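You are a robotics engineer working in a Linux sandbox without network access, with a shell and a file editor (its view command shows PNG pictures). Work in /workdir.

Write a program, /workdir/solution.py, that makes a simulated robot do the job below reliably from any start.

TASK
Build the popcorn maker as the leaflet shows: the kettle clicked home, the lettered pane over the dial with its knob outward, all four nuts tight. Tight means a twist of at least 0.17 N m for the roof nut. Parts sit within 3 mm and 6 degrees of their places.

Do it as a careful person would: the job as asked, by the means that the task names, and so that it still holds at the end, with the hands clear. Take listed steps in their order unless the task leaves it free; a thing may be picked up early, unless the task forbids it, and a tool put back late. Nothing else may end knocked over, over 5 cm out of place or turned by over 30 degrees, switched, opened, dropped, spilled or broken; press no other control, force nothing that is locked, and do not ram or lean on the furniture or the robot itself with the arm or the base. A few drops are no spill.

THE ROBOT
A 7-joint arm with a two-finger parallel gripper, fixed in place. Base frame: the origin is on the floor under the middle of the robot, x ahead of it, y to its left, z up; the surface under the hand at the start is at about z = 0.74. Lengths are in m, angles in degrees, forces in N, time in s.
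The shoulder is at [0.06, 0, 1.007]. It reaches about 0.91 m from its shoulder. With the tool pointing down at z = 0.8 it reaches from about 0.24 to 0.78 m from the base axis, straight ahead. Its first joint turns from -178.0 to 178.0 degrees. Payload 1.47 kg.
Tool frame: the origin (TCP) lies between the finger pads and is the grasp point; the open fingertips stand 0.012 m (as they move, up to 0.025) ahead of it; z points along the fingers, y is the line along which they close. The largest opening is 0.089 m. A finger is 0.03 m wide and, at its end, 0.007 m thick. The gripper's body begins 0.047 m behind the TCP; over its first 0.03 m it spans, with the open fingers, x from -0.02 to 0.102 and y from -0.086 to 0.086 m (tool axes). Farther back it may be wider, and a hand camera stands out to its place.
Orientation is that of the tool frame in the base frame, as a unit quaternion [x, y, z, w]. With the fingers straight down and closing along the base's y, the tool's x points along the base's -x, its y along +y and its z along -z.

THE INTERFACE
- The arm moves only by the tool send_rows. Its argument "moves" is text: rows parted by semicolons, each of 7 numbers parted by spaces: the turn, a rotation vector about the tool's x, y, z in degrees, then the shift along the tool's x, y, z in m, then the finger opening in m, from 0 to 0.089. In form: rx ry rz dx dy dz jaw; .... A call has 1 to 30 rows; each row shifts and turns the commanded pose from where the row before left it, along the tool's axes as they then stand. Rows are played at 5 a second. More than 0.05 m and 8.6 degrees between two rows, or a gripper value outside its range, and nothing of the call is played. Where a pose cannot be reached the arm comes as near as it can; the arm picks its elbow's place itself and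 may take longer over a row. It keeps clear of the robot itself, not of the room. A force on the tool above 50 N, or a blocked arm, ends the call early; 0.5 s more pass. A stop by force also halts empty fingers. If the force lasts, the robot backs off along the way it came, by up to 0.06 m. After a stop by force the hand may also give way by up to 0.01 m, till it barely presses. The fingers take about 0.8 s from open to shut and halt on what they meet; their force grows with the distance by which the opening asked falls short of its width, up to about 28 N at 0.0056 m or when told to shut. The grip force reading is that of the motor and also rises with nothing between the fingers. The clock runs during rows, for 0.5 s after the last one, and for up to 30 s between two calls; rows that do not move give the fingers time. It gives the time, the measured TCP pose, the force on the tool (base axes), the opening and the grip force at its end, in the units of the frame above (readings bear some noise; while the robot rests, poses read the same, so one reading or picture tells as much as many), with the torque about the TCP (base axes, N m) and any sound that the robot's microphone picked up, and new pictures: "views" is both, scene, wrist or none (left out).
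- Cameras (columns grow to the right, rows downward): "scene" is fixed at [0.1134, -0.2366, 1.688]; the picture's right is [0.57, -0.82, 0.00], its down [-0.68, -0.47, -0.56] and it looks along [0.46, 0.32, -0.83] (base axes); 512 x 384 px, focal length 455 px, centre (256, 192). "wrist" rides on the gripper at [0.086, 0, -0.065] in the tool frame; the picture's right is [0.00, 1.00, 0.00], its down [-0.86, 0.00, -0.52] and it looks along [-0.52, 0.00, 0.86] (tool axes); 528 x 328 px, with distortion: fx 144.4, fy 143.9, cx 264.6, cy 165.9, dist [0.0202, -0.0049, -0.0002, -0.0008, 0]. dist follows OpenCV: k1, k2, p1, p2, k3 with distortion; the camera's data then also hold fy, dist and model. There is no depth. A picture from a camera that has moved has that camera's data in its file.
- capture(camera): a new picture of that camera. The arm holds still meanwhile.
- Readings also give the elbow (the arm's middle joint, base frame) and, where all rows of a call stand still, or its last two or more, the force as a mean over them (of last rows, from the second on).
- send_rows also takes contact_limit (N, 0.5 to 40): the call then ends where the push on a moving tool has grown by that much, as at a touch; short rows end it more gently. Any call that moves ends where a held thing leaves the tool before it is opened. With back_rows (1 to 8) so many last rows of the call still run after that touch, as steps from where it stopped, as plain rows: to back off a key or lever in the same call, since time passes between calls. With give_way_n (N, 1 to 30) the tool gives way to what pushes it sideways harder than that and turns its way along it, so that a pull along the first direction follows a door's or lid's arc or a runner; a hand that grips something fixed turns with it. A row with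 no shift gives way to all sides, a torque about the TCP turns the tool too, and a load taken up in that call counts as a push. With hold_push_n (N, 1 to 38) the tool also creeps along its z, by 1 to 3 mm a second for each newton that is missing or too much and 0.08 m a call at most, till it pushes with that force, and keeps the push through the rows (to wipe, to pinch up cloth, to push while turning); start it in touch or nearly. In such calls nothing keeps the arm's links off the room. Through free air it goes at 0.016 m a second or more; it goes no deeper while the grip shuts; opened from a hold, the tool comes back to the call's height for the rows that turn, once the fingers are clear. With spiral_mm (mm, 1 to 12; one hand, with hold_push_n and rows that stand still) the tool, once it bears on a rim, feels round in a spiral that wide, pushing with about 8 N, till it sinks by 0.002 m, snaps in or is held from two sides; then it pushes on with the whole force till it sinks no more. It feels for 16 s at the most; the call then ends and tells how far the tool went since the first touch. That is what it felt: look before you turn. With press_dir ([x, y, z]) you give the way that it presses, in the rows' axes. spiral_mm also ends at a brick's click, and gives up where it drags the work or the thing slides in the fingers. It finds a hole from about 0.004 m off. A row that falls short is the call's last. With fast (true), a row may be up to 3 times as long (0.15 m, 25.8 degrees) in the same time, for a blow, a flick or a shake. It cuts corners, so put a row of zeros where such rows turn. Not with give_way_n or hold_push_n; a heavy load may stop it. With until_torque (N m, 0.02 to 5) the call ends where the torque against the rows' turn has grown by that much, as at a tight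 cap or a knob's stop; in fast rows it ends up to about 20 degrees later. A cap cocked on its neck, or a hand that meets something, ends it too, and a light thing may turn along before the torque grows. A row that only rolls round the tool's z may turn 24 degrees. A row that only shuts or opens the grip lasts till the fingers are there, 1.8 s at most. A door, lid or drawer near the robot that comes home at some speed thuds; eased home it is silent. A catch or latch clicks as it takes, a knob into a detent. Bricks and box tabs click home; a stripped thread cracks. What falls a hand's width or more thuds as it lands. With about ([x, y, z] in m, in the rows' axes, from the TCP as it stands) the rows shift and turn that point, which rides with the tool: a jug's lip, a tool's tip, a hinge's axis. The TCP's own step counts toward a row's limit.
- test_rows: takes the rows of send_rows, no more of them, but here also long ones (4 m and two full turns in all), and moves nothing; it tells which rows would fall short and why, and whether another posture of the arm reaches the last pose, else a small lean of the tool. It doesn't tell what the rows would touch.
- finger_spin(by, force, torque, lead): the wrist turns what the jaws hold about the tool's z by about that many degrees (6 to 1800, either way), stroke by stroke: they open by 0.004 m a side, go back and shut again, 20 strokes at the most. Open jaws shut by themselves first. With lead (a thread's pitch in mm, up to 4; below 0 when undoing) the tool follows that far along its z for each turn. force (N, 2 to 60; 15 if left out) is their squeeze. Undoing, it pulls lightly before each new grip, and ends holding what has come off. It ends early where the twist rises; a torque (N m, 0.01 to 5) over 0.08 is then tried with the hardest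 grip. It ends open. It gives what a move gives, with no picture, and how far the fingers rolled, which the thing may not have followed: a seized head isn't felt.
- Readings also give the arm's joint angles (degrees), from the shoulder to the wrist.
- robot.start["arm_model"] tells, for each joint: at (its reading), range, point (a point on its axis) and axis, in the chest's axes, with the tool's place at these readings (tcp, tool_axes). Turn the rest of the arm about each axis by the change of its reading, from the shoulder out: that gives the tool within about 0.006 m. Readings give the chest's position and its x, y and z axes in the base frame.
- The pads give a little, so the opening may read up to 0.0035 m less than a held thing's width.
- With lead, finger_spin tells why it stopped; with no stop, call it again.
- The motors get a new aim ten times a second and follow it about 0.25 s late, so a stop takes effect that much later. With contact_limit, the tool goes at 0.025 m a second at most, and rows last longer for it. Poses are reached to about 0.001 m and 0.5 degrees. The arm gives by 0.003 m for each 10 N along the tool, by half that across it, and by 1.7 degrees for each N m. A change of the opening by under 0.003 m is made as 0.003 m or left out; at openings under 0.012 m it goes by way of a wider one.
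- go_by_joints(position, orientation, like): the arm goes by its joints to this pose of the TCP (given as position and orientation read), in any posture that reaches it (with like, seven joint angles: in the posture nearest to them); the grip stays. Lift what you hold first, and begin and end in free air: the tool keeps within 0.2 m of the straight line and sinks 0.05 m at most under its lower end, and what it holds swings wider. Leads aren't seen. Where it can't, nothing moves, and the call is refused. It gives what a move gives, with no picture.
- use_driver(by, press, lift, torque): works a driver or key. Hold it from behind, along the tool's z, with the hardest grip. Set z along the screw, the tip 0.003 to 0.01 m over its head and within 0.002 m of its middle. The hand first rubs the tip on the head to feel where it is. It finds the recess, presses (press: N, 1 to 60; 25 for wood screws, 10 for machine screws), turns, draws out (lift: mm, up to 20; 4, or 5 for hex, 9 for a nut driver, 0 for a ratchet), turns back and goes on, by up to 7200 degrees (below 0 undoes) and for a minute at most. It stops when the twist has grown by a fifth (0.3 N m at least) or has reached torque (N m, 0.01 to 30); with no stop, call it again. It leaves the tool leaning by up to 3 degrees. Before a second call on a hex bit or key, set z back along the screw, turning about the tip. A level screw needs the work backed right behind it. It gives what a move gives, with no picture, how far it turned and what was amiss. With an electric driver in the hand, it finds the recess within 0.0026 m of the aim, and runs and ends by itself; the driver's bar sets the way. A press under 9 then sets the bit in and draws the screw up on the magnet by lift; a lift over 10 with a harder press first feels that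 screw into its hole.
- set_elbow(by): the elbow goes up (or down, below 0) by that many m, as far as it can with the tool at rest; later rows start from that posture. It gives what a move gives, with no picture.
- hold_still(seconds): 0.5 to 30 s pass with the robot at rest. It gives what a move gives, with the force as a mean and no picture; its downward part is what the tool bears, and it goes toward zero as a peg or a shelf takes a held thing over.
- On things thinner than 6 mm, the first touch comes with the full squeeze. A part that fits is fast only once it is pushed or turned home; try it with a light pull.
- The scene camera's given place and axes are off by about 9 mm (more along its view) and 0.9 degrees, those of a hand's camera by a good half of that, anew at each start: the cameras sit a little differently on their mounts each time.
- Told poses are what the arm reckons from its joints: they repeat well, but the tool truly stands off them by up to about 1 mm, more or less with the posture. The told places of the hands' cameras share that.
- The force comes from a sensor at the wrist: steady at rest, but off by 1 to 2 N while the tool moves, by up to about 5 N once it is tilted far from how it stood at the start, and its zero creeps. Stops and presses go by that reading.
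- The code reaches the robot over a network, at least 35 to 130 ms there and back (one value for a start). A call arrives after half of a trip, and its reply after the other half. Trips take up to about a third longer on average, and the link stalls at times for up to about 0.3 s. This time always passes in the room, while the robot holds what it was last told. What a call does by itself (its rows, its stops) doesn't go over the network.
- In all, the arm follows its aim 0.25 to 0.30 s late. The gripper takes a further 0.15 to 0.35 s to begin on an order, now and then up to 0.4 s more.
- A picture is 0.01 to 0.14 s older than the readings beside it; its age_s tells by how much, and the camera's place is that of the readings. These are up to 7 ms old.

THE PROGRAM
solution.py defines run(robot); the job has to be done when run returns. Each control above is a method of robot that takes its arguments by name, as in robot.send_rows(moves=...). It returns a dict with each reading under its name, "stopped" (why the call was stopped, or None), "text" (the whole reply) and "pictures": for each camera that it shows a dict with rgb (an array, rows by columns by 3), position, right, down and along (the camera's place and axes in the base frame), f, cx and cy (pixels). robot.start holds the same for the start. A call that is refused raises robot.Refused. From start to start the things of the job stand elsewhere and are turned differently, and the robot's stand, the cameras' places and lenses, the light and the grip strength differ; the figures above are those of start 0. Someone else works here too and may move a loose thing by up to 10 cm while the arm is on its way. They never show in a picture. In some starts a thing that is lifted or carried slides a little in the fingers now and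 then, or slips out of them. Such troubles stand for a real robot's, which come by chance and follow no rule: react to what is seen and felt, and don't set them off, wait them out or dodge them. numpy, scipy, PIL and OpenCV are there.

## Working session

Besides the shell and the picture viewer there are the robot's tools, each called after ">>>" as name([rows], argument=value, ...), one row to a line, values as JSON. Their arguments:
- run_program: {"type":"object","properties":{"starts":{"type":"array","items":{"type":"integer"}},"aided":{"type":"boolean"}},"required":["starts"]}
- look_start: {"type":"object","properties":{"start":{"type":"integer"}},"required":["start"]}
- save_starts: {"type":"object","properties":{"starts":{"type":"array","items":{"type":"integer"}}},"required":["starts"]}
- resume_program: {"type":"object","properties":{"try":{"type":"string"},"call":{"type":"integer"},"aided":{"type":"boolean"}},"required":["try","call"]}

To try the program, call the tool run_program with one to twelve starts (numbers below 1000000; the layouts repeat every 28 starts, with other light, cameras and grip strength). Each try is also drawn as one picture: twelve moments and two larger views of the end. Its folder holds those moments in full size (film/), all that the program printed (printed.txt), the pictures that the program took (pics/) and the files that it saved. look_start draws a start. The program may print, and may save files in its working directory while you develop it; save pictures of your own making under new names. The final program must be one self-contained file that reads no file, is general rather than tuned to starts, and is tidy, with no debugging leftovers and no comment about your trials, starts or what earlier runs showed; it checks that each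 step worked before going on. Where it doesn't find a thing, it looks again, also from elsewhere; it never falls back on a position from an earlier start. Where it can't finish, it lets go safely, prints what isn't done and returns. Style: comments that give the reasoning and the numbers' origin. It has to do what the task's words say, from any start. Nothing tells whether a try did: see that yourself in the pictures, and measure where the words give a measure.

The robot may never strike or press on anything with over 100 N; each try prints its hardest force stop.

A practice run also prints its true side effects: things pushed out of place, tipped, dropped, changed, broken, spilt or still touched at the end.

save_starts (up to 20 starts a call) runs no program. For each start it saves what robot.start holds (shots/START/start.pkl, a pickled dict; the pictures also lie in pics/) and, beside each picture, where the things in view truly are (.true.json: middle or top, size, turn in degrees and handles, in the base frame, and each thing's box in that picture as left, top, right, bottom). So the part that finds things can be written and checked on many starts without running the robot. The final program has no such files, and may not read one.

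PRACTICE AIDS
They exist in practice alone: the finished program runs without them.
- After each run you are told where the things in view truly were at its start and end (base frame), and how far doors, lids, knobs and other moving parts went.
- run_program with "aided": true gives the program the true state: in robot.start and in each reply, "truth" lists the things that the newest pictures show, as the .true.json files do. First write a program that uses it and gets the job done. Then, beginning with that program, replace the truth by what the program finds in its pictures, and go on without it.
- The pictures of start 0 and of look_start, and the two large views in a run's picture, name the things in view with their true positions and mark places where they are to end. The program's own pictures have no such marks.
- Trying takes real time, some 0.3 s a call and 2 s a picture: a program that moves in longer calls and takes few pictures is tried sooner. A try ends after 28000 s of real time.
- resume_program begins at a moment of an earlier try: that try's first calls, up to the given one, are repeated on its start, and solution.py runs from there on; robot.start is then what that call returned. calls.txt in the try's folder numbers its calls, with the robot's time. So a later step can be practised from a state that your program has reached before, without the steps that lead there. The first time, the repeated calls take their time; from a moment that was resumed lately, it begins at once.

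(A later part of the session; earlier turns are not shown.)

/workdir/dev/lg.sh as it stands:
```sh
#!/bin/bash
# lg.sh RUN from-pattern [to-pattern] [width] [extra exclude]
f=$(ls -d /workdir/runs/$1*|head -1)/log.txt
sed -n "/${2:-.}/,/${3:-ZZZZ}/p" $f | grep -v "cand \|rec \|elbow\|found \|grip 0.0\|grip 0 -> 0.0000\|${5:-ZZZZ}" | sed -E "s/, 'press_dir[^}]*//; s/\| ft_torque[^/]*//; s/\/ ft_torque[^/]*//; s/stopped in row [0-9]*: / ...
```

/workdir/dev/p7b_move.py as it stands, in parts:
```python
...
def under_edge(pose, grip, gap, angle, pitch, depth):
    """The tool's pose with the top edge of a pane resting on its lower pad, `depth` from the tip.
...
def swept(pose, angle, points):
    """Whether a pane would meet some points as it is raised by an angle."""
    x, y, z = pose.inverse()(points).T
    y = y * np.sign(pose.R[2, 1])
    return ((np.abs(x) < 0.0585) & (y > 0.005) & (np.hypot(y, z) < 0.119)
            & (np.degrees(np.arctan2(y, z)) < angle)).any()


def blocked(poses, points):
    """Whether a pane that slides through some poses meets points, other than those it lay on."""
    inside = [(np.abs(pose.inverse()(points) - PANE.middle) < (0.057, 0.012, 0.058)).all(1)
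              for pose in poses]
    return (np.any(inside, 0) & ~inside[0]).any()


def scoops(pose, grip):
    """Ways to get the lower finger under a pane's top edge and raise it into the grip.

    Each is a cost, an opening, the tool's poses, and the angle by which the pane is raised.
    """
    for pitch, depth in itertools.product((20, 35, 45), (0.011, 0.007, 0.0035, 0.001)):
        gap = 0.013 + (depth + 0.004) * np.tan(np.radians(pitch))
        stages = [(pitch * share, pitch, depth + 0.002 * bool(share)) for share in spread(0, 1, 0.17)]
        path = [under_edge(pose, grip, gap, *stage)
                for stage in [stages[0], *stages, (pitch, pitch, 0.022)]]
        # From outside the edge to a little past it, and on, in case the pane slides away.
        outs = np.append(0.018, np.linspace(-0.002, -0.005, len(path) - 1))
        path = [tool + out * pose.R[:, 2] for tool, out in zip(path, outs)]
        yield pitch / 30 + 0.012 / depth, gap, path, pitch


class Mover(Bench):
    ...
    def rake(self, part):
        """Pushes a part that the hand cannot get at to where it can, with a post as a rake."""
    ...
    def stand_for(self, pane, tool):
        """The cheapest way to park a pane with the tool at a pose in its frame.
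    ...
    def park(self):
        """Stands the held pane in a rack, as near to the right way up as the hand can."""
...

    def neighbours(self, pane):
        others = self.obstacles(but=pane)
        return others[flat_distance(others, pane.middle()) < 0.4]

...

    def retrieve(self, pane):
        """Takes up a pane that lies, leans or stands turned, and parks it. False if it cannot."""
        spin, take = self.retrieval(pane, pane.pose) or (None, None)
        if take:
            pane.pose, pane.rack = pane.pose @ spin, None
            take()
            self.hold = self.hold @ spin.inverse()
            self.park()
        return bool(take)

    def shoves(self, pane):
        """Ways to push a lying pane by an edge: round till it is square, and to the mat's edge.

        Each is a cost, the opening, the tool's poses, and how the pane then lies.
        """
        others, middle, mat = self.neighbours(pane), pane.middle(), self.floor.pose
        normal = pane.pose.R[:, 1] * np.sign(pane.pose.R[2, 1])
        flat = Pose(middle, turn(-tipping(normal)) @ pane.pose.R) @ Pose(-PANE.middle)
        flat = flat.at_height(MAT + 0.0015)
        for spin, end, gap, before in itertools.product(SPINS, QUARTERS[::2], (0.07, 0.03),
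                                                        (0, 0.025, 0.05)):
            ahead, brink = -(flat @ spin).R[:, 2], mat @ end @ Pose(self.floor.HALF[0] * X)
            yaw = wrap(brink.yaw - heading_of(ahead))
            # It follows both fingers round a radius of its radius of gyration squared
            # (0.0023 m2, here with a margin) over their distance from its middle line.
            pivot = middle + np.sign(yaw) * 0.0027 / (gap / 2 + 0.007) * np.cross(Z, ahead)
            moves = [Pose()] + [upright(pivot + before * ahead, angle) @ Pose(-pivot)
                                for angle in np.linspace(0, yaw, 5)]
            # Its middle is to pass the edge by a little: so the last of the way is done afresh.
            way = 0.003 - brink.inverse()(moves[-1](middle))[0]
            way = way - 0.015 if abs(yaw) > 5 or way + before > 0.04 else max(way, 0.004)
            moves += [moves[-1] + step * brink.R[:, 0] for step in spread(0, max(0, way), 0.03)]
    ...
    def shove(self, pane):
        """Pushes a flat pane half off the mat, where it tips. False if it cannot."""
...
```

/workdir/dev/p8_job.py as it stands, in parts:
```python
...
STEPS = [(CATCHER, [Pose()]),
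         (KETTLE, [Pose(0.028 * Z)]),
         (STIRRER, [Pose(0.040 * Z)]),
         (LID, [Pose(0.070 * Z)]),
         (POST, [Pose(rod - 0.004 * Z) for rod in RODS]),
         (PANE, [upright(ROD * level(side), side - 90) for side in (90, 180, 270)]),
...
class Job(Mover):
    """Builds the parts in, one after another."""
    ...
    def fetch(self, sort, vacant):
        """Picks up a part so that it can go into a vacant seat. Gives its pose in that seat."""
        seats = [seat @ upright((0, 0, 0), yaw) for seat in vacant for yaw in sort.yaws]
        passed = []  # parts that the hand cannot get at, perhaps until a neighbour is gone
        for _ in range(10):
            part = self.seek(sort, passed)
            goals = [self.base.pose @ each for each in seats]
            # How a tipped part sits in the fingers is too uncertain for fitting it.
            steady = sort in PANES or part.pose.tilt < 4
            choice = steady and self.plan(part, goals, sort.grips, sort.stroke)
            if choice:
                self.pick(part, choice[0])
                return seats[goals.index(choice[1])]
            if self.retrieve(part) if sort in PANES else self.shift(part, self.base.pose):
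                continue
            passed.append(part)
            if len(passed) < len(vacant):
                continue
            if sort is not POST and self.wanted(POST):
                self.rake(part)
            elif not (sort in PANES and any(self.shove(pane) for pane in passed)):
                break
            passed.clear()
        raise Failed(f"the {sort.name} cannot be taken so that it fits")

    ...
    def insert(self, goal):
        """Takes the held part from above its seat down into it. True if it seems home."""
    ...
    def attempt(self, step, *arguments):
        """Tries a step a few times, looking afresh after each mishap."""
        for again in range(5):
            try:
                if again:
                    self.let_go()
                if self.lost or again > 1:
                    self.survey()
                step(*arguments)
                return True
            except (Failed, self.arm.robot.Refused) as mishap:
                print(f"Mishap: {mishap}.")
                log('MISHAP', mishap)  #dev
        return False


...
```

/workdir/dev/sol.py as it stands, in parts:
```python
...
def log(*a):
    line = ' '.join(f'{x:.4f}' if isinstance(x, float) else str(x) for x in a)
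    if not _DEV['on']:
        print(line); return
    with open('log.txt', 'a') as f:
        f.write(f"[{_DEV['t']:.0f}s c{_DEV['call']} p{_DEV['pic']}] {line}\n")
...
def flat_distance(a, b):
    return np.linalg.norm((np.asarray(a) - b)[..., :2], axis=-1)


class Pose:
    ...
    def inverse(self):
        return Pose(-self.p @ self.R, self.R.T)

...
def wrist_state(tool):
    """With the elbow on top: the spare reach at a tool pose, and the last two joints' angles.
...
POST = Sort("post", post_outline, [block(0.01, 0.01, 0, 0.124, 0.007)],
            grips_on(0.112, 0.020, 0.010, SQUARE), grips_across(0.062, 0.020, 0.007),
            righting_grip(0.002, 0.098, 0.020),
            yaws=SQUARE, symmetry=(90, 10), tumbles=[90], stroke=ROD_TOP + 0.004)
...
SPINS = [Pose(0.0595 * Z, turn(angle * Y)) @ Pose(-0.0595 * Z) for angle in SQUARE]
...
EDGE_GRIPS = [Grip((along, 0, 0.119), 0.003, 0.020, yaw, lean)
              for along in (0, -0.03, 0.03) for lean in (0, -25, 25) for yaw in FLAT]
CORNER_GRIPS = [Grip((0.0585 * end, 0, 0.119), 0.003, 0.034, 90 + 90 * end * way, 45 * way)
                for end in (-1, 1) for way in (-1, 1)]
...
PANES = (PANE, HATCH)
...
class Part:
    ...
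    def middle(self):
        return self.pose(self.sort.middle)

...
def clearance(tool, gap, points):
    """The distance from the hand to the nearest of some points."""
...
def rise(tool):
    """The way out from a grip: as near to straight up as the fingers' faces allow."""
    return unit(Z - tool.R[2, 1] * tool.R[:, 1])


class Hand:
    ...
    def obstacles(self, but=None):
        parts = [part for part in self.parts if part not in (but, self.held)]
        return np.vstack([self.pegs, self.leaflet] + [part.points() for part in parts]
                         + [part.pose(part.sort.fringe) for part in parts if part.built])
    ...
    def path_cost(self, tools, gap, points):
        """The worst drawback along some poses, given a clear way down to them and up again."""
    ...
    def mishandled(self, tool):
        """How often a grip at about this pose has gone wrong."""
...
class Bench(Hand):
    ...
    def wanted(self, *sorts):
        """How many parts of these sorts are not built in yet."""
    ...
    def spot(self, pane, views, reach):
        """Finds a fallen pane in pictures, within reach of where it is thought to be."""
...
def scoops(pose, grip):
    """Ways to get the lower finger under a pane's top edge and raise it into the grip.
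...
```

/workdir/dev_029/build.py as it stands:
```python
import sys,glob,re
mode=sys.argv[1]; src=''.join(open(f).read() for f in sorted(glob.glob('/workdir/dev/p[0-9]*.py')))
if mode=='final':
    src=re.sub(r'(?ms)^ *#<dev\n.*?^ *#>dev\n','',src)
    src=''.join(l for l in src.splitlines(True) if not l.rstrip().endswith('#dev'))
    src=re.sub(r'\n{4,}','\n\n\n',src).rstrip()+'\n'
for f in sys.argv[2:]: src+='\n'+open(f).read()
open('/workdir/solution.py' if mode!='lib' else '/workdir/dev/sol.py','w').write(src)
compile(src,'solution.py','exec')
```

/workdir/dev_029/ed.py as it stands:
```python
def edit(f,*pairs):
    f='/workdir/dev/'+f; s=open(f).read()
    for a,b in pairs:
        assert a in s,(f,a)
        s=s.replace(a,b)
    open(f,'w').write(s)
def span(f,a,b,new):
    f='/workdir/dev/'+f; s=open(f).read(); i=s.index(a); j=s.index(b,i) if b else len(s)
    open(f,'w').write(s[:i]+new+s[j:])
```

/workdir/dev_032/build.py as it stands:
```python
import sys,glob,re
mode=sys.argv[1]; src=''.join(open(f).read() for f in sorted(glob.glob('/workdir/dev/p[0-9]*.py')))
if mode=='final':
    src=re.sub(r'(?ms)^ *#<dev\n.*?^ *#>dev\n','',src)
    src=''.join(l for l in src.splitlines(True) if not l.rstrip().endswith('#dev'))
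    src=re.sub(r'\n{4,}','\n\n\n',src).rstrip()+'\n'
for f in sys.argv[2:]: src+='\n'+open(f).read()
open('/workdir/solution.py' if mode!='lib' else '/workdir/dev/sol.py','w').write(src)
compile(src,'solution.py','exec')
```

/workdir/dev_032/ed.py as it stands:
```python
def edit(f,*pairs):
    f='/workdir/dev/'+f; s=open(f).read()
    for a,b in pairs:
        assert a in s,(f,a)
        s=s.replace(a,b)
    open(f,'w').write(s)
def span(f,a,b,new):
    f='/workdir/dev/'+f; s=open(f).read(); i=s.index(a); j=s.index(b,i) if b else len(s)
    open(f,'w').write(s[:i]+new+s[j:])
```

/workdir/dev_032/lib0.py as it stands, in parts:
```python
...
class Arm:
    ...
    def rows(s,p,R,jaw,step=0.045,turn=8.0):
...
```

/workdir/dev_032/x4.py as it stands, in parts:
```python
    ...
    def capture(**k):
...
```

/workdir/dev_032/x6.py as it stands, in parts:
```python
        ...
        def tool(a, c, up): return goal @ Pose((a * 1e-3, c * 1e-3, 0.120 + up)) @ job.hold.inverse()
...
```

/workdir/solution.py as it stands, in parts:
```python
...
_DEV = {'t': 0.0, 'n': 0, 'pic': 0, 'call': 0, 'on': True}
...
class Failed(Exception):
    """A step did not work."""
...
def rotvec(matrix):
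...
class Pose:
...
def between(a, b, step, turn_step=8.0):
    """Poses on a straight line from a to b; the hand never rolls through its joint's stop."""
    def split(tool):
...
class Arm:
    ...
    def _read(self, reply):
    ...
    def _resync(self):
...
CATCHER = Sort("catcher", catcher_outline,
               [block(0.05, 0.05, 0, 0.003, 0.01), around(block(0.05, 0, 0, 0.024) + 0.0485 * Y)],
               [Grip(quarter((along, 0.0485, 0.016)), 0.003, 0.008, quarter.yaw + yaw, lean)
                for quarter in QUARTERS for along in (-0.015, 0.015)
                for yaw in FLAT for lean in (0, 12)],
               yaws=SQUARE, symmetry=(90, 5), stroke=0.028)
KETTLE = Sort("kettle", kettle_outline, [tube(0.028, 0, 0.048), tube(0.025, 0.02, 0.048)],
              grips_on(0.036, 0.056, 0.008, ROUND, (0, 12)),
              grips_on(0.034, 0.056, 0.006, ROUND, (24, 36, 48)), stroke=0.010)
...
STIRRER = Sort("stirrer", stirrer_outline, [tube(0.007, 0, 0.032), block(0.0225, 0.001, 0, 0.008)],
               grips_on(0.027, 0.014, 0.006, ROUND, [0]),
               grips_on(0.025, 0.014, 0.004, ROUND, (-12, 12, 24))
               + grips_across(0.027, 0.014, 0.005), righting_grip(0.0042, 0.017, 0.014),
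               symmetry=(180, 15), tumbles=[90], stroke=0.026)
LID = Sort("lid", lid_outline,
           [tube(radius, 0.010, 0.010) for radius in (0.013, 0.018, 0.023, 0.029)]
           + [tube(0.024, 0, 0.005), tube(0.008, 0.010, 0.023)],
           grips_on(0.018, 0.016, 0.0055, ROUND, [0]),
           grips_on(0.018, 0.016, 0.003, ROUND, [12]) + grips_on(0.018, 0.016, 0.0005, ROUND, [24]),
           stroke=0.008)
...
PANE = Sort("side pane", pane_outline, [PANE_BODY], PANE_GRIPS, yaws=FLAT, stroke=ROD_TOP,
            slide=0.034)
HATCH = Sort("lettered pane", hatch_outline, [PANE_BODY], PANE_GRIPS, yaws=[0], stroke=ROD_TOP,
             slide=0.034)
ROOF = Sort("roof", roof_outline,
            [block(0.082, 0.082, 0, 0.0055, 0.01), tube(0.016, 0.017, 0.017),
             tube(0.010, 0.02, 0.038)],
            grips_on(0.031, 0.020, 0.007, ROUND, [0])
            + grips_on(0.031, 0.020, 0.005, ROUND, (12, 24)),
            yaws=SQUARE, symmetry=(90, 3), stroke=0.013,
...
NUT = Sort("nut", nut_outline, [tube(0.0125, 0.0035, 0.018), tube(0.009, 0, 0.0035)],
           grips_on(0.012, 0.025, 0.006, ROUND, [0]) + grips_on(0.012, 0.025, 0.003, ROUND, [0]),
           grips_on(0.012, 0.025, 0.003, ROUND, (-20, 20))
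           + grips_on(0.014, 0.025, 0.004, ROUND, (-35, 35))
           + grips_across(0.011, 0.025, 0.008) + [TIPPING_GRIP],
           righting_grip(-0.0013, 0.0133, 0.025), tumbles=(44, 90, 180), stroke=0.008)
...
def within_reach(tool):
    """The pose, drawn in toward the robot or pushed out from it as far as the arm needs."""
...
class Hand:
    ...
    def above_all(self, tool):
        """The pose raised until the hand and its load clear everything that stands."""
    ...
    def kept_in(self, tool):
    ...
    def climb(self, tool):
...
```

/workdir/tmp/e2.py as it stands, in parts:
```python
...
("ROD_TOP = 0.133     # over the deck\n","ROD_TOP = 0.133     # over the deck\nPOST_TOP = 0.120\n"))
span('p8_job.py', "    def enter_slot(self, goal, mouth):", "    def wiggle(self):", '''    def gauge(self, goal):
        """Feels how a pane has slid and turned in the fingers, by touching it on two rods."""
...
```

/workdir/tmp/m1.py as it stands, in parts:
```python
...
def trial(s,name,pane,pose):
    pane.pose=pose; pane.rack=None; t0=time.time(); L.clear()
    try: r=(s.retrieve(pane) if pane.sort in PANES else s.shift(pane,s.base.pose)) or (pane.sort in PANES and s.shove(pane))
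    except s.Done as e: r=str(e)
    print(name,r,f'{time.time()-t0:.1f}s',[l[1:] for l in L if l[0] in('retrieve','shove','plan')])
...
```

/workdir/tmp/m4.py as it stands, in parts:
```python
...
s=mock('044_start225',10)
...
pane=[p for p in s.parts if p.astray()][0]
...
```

```bash
cd /workdir && cat >> tmp/m4.py <<'EOF'
s.spot(pane,V[:5],(.2,.2))
frame=[pane.pose@sp for sp in SPINS if (pane.pose@sp)(.119*Z)[0]<.73][0]
for grip in EDGE_GRIPS:
    for cost,gap,path,pitch in scoops(frame,grip):
        if pitch==35 and gap<.017 and abs(grip.tool.R[2,0])<.1: print(grip.spot,path[0],[(round(wrist_state(t)[1]),round(wrist_state(t)[2]),round(wrist_state(t+.03*Z)[1]),round(wrist_state(t+.03*Z)[2]),round(clearance(t,gap,others)*1e3)) for t in path[:2]+path[2::2]])
EOF
python3 tmp/m4.py | tail -6
```

```text
[0.    0.    0.119] <0.6769 -0.2314 0.7800 yaw -90.6 tilt 132.4> [(18, -21, 17, -12, 45), (17, -14, 17, -5, 36), (17, -9, 16, 0, 46), (16, 1, 15, 10, 55), (15, 12, 15, 20, 71), (15, 20, 14, 26, 79)]
[0.    0.    0.119] <0.6769 -0.2314 0.7800 yaw 89.4 tilt 132.4> [(18, 159, 17, 168, 6), (17, 166, 17, 175, 4), (17, 171, 16, -180, 12), (16, -179, 15, -170, 11), (15, -168, 15, -160, 11), (15, -160, 14, -154, 11)]
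[-0.03   0.     0.119] <0.6772 -0.2014 0.7801 yaw -90.6 tilt 132.4> [(17, -25, 16, -14, 12), (16, -18, 15, -6, 23), (16, -12, 15, 0, 23), (15, 1, 15, 12, 23), (15, 15, 14, 24, 23), (14, 24, 13, 32, 22)]
[-0.03   0.     0.119] <0.6772 -0.2014 0.7801 yaw 89.4 tilt 132.4> [(17, 155, 16, 166, 0), (16, 162, 15, 174, 0), (16, 168, 15, 180, 0), (15, -179, 15, -168, 0), (15, -165, 14, -156, 0), (14, -156, 13, -148, 0)]
[0.03  0.    0.119] <0.6766 -0.2614 0.7799 yaw -90.6 tilt 132.4> [(19, -18, 18, -10, 17), (18, -11, 18, -4, 17), (18, -7, 17, 0, 18), (17, 1, 17, 8, 33), (16, 10, 16, 16, 55), (16, 17, 16, 22, 55)]
[0.03  0.    0.119] <0.6766 -0.2614 0.7799 yaw 89.4 tilt 132.4> [(19, 162, 18, 170, 17), (18, 169, 18, 176, 17), (18, 173, 17, -180, 18), (17, -179, 17, -172, 33), (16, -170, 16, -164, 55), (16, -163, 16, -158, 55)]
```

>>> resume_program(try="043_start225", call=616, aided=true)

```text
start 225: the program ran to its end; ended at 1289 s after 26 calls; force stops 0; side effects: none; picture: runs/048_start225/film.png
truly, at the start (base frame, m): popcorn maker base middle [0.66, -0.052, 0.839], turned 95.0 degrees; popcorn catcher middle [0.678, 0.11, 0.76], turned -90.0 degrees; kernel stirrer middle [0.487, -0.239, 0.764], turned 149.0 degrees; kettle lid middle [0.607, -0.269, 0.759], turned -61.0 degrees; corner post middle [0.523, 0.325, 0.81], turned -90.0 degrees; corner post middle [0.523, 0.255, 0.81], turned -90.0 degrees; corner post middle [0.523, 0.185, 0.81], turned -90.0 degrees; corner post middle [0.523, 0.115, 0.81], turned -90.0 degrees; side pane middle [0.726, -0.38, 0.807], turned -90.0 degrees; side pane middle [0.661, -0.38, 0.807], turned -90.0 degrees; side pane middle [0.596, -0.38, 0.807], turned -90.0 degrees; hatch pane middle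 [0.525, -0.38, 0.807], turned -90.0 degrees; popcorn maker roof middle [0.649, 0.344, 0.767], turned 97.0 degrees; popping kettle middle [0.73, -0.269, 0.772], turned 31.0 degrees; roof nut middle [0.477, 0.385, 0.749], turned -71.0 degrees; roof nut middle [0.414, 0.032, 0.749], turned -113.0 degrees
truly, at the end (base frame, m): popcorn maker base middle [0.62, -0.047, 0.839], turned 96.0 degrees; popcorn catcher middle [0.616, -0.048, 0.81], turned -85.0 degrees; kettle lid middle [0.616, -0.048, 0.88], turned -11.0 degrees; corner post middle [0.545, 0.01, 0.856], turned -84.0 degrees; corner post middle [0.557, -0.119, 0.856], turned -84.0 degrees; corner post middle [0.675, 0.023, 0.856], turned -85.0 degrees; corner post middle [0.687, -0.106, 0.856], turned -84.0 degrees; side pane middle [0.61, 0.017, 0.857], turned 6.0 degrees; side pane middle [0.775, -0.231, 0.748], turned 1.0 degrees; side pane middle [0.623, -0.113, 0.857], turned 6.0 degrees; hatch pane middle [0.522, -0.38, 0.807], turned -90.0 degrees; popcorn maker roof middle [0.649, 0.344, 0.767], turned 97.0 degrees; popping kettle middle [0.616, -0.048, 0.85], turned 81.0 degrees; roof nut middle [0.477, 0.385, 0.749], turned -71.0 degrees; roof nut middle [0.414, 0.032, 0.749], turned -113.0 degrees; roof nut middle [0.376, 0.087, 0.749], turned 174.0 degrees
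```

```bash
cd /workdir; bash dev/lg.sh 048 . ZZZ 230 "stray\|settle" | head -60
```

```text
[1229s c0] sag .0600
[1250s c627] spot side pane (array([ .7661, -.2321, .7479]), <.7655 -.2916 .7479 yaw 179.5 tilt 89.9>) .7600
[1250s c627] retrieve 21.56 ('scoop', <.7023 -.2615 .7573 yaw -90.5 tilt 97.4>, array([0.03 , 0. , .119]), (np.float64(.016501037691048548),))
[1270s c629] alight -.8000
[1283s c639] MISHAP the fingers missed the side pane
```

```bash
cd /workdir && cp -r dev dev_048 && python3 - <<'EOF'
import sys,re; sys.path.insert(0,'dev')
from ed import *
s=open('dev/p7b_move.py').read()
s=s[:s.index("\n    def shoves(self, pane):")]
a=s.index("def blocked("); b=s.index("def scoops("); s=s[:a]+s[b:]
a=s.index("    for pitch, depth in itertools.product((20, 35, 45)"); b=s.index("        yield pitch / 30")
s=s[:a]+"""    for pitch, depth in itertools.product((20, 35, 45, 55), (0.011, 0.007, 0.0035)):
        gap = 0.013 + (depth + 0.004) * np.tan(np.radians(pitch))
        stages = [(0, depth), *((pitch * k / 6, depth + 0.002) for k in range(1, 7)), (pitch, 0.022)]
        # A little past the edge, in case the pane slides away before it rides up.
        path = [under_edge(pose, grip, gap, angle, pitch, far) + -0.002 * pose.R[:, 2]
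                for angle, far in stages]
        path.insert(0, path[0] + 0.02 * pose.R[:, 2])
"""+s[b:]
a=s.index("    def neighbours(self, pane):")
s=s[:a]+'''    def retrieve(self, pane):
        """Takes up a pane that lies, leans or stands turned, and parks it. False if it cannot."""
        others, best, choice = self.obstacles(but=pane), np.inf, None
        others = others[flat_distance(others, pane.middle()) < 0.4]
        for spin, grip in itertools.product(SPINS, EDGE_GRIPS + CORNER_GRIPS):
            frame = pane.pose @ spin  # the edge to be gripped is this frame's top
            tool = frame @ grip.tool
            ways = [(self.path_cost([tool + 0.045 * rise(tool), tool], 0.019, others)
                     + 4 * self.mishandled(tool), functools.partial(self.pick, pane, grip))]
            if grip in EDGE_GRIPS and abs(frame.R[2, 1]) > 0.2:
                ways += [(cost + self.path_cost(path[:2] + path[2::2], gap, others)
                          + 4 * self.mishandled(path[0]),
                          functools.partial(self.scoop, pane, grip, gap, path))
                         for cost, gap, path, pitch in scoops(frame, grip)
                         if not swept(frame, pitch, others)]
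            cost, way = min(ways, key=by_cost)
            if cost < best:
                cost += self.stand_for(pane, spin @ grip.tool)[0]
            if cost < best:
                best, choice = cost, (spin, way)
        log('retrieve', round(best, 2), choice and (choice[1].func.__name__, pane.pose @ choice[0] @ choice[1].args[1].tool, choice[1].args[1].spot, choice[1].args[2:3]))  #dev
        if choice is None:
            return False
        spin, take = choice
        pane.pose, pane.rack = pane.pose @ spin, None
        take()
        self.hold = self.hold @ spin.inverse()
        self.park()
        return True

'''
open('dev/p7b_move.py','w').write(s)
edit('p8_job.py',("""            if sort is not POST and self.wanted(POST):
                self.rake(part)
            elif not (sort in PANES and any(self.shove(pane) for pane in passed)):
                break
            passed.clear()""","""            if sort is POST or not self.wanted(POST):
                break
            self.rake(part)
            passed.clear()"""))
EOF
sed -i 's/ or (pane.sort in PANES and s.shove(pane))//' tmp/m1.py; python3 dev/build.py lib && python3 tmp/m1.py 032_start225 2>&1 | cut -c1-200 | head -14
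```

```text
<0.6161 -0.0479 0.7980 yaw 5.4 tilt 0.0> [('nut', array([0.3763, 0.0877])), ('nut', array([ 0.4682, -0.1412])), ('nut', array([0.4136, 0.0324])), ('nut', array([0.4771, 0.3845])), ('sid', array([ 0.59
flat square False 3.6s [(inf, None)]
flat 30 False 3.1s [(inf, None)]
lean 27 scoop 2.7s [(np.float64(11.28), ('scoop', <0.5821 -0.1779 0.7760 yaw -90.0 tilt 90.0>, array([0.   , 0.   , 0.119]), (np.float64(0.03442222010113172),)))]
lean 27 side scoop 2.9s [(np.float64(6.28), ('scoop', <0.5821 -0.1779 0.7760 yaw -90.0 tilt 90.0>, array([0.   , 0.   , 0.119]), (np.float64(0.03442222010113172),)))]
lean 60 scoop 2.9s [(np.float64(11.33), ('scoop', <0.5525 -0.1690 0.7757 yaw -133.0 tilt 111.5>, array([-0.03 ,  0.   ,  0.119]), (np.float64(0.023503113073145645),)))]
on racks scoop 3.8s [(np.float64(10.25), ('scoop', <0.6907 -0.2870 0.7655 yaw -0.0 tilt 90.0>, array([-0.03 ,  0.   ,  0.119]), (np.float64(0.03442222010113172),)))]
parked turned pick 0.5s [(np.float64(3.92), ('pick', <0.5958 -0.3346 0.8747 yaw 89.8 tilt 143.6>, array([-0.0585,  0.    ,  0.119 ]), ()))]
overhang False 2.7s [(inf, None)]
table False 4.1s [(inf, None)]
tipped -0.15 0.003 scoop 2.3s [(np.float64(7.65), ('scoop', <0.7021 -0.2400 0.7573 yaw -90.1 tilt 97.4>, array([0.03 , 0.   , 0.119]), (np.float64(0.023711110050565858),)))]
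tipped -0.15 0.007 False 2.8s [(inf, None)]
tipped -0.17 0.003 scoop 2.7s [(np.float64(7.54), ('scoop', <0.7021 -0.2600 0.7573 yaw -90.1 tilt 97.4>, array([0.03 , 0.   , 0.119]), (np.float64(0.023711110050565858),)))]
tipped -0.17 0.007 False 2.9s [(inf, None)]
```

```bash
cd /workdir && cat > dev/stage4.py <<'EOF'
def staged_drop(job, seat, share):
    arm, sort = job.arm, job.held.sort
    target = within_reach(job.base.pose @ seat @ job.hold.inverse() + (sort.stroke + sort.slide) * Z)
    up, down = [arm.aim] + job.climb(arm.aim), job.climb(target)[::-1] + [target]
    across = [within_reach(job.kept_in(job.above_all(t))) for t in between(up[-1], down[0], 0.045)]
    poses = []
    for t in up[1:] + across[:-1] + down: poses += between(poses[-1] if poses else arm.aim, t, 0.045)
    n = int(share * min(len(poses) - 3, 26)); rows = []; wide = job.grip.width + 0.009
    for i, pose in enumerate(poses[:min(30, n + 4)]):
        m = arm.aim.inverse() @ pose; arm.aim = pose
        rows.append(" ".join(f"{v:.5f}" for v in (*rotvec(m.R), *m.p, 0 if i < n else wide)))
    _DEV['call'] += 1
    arm._read(arm.robot.send_rows(moves="; ".join(rows))); arm._resync(); arm.jaw = wide
    log('DROP', sort.name, n, len(poses), poses[n], arm.stopped, arm.reply.get('heard'))
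    arm.loaded = False; arm.grip(0); job.was_dropped = sort.name.split()[-1]
    raise Failed('staged drop')
_line_up, _let_go = Job.line_up, Job.let_go
def line_up(job, seat):
    key = (job.held.sort, job.wanted(job.held.sort))
    if key in job.drops: staged_drop(job, seat, job.drops.pop(key))
    _line_up(job, seat)
def let_go(job):
    _let_go(job)
    if getattr(job, 'was_dropped', None):
        r = job.arm.robot.capture(camera="scene"); _DEV['call'] += 1
        log('TRUTH', [(t['name'], t['centre'], t.get('tilt')) for t in r.get('truth', []) if job.was_dropped in t['name']])
        job.was_dropped = None
Job.line_up, Job.let_go = line_up, let_go
def run(robot):
    try:
        job = Job(robot); left = job.restore([(sort, list(seats)) for sort, seats in STEPS])
        rng = np.random.default_rng(int(robot.start['pictures']['scene']['rgb'].astype(int).sum()))
        keys = [((CATCHER, KETTLE, STIRRER, LID)[rng.integers(4)], 1), (POST, rng.integers(1, 5)) if rng.random() < .5 else (ROOF, 1),
                [(PANE, 3), (PANE, 2), (PANE, 1), (HATCH, 1)][rng.integers(4)], *[(NUT, k) for k in rng.choice([1, 2, 3, 4], 2, replace=False)]]
        job.drops = {k: rng.random() for k in keys}; log('plan of drops', [(k[0].name, k[1]) for k in keys])
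        if job.attempt(job.prepare):
            job.checkpoint(left)
            while left:
                if not job.attempt(job.build_in, *left[0]):
                    sort = left[0][0]; log('GAVE UP', sort.name); print('GAVE UP', sort.name)
                    job.let_go(); left = [l for l in left if not (l[0] is sort or sort in (CATCHER, KETTLE) and l[0] in (KETTLE, STIRRER, LID))]
                    if sort in (POST, ROOF): break
                left = [(sort, vacant) for sort, vacant in left if vacant]
                job.checkpoint(left)
        job.let_go()
    except Exception: log(_tb.format_exc()); print(_tb.format_exc()[-200:])
EOF
python3 - <<'EOF'
import sys; sys.path.insert(0,'/workdir/dev')
from ed import *
edit('p8_job.py',('''                print(f"Mishap: {mishap}.")
''','''                print(f"Mishap: {mishap}.")
'''))
EOF
python3 dev/build.py dev dev/stage4.py && sed -i 's/print(f"Mishap: {mishap}.")/pass/' solution.py && python3 -c "
import ast;ast.parse(open('/workdir/solution.py').read())" && python3 -m pyflakes solution.py 2>/dev/null | head
```

```text
(no output)
```

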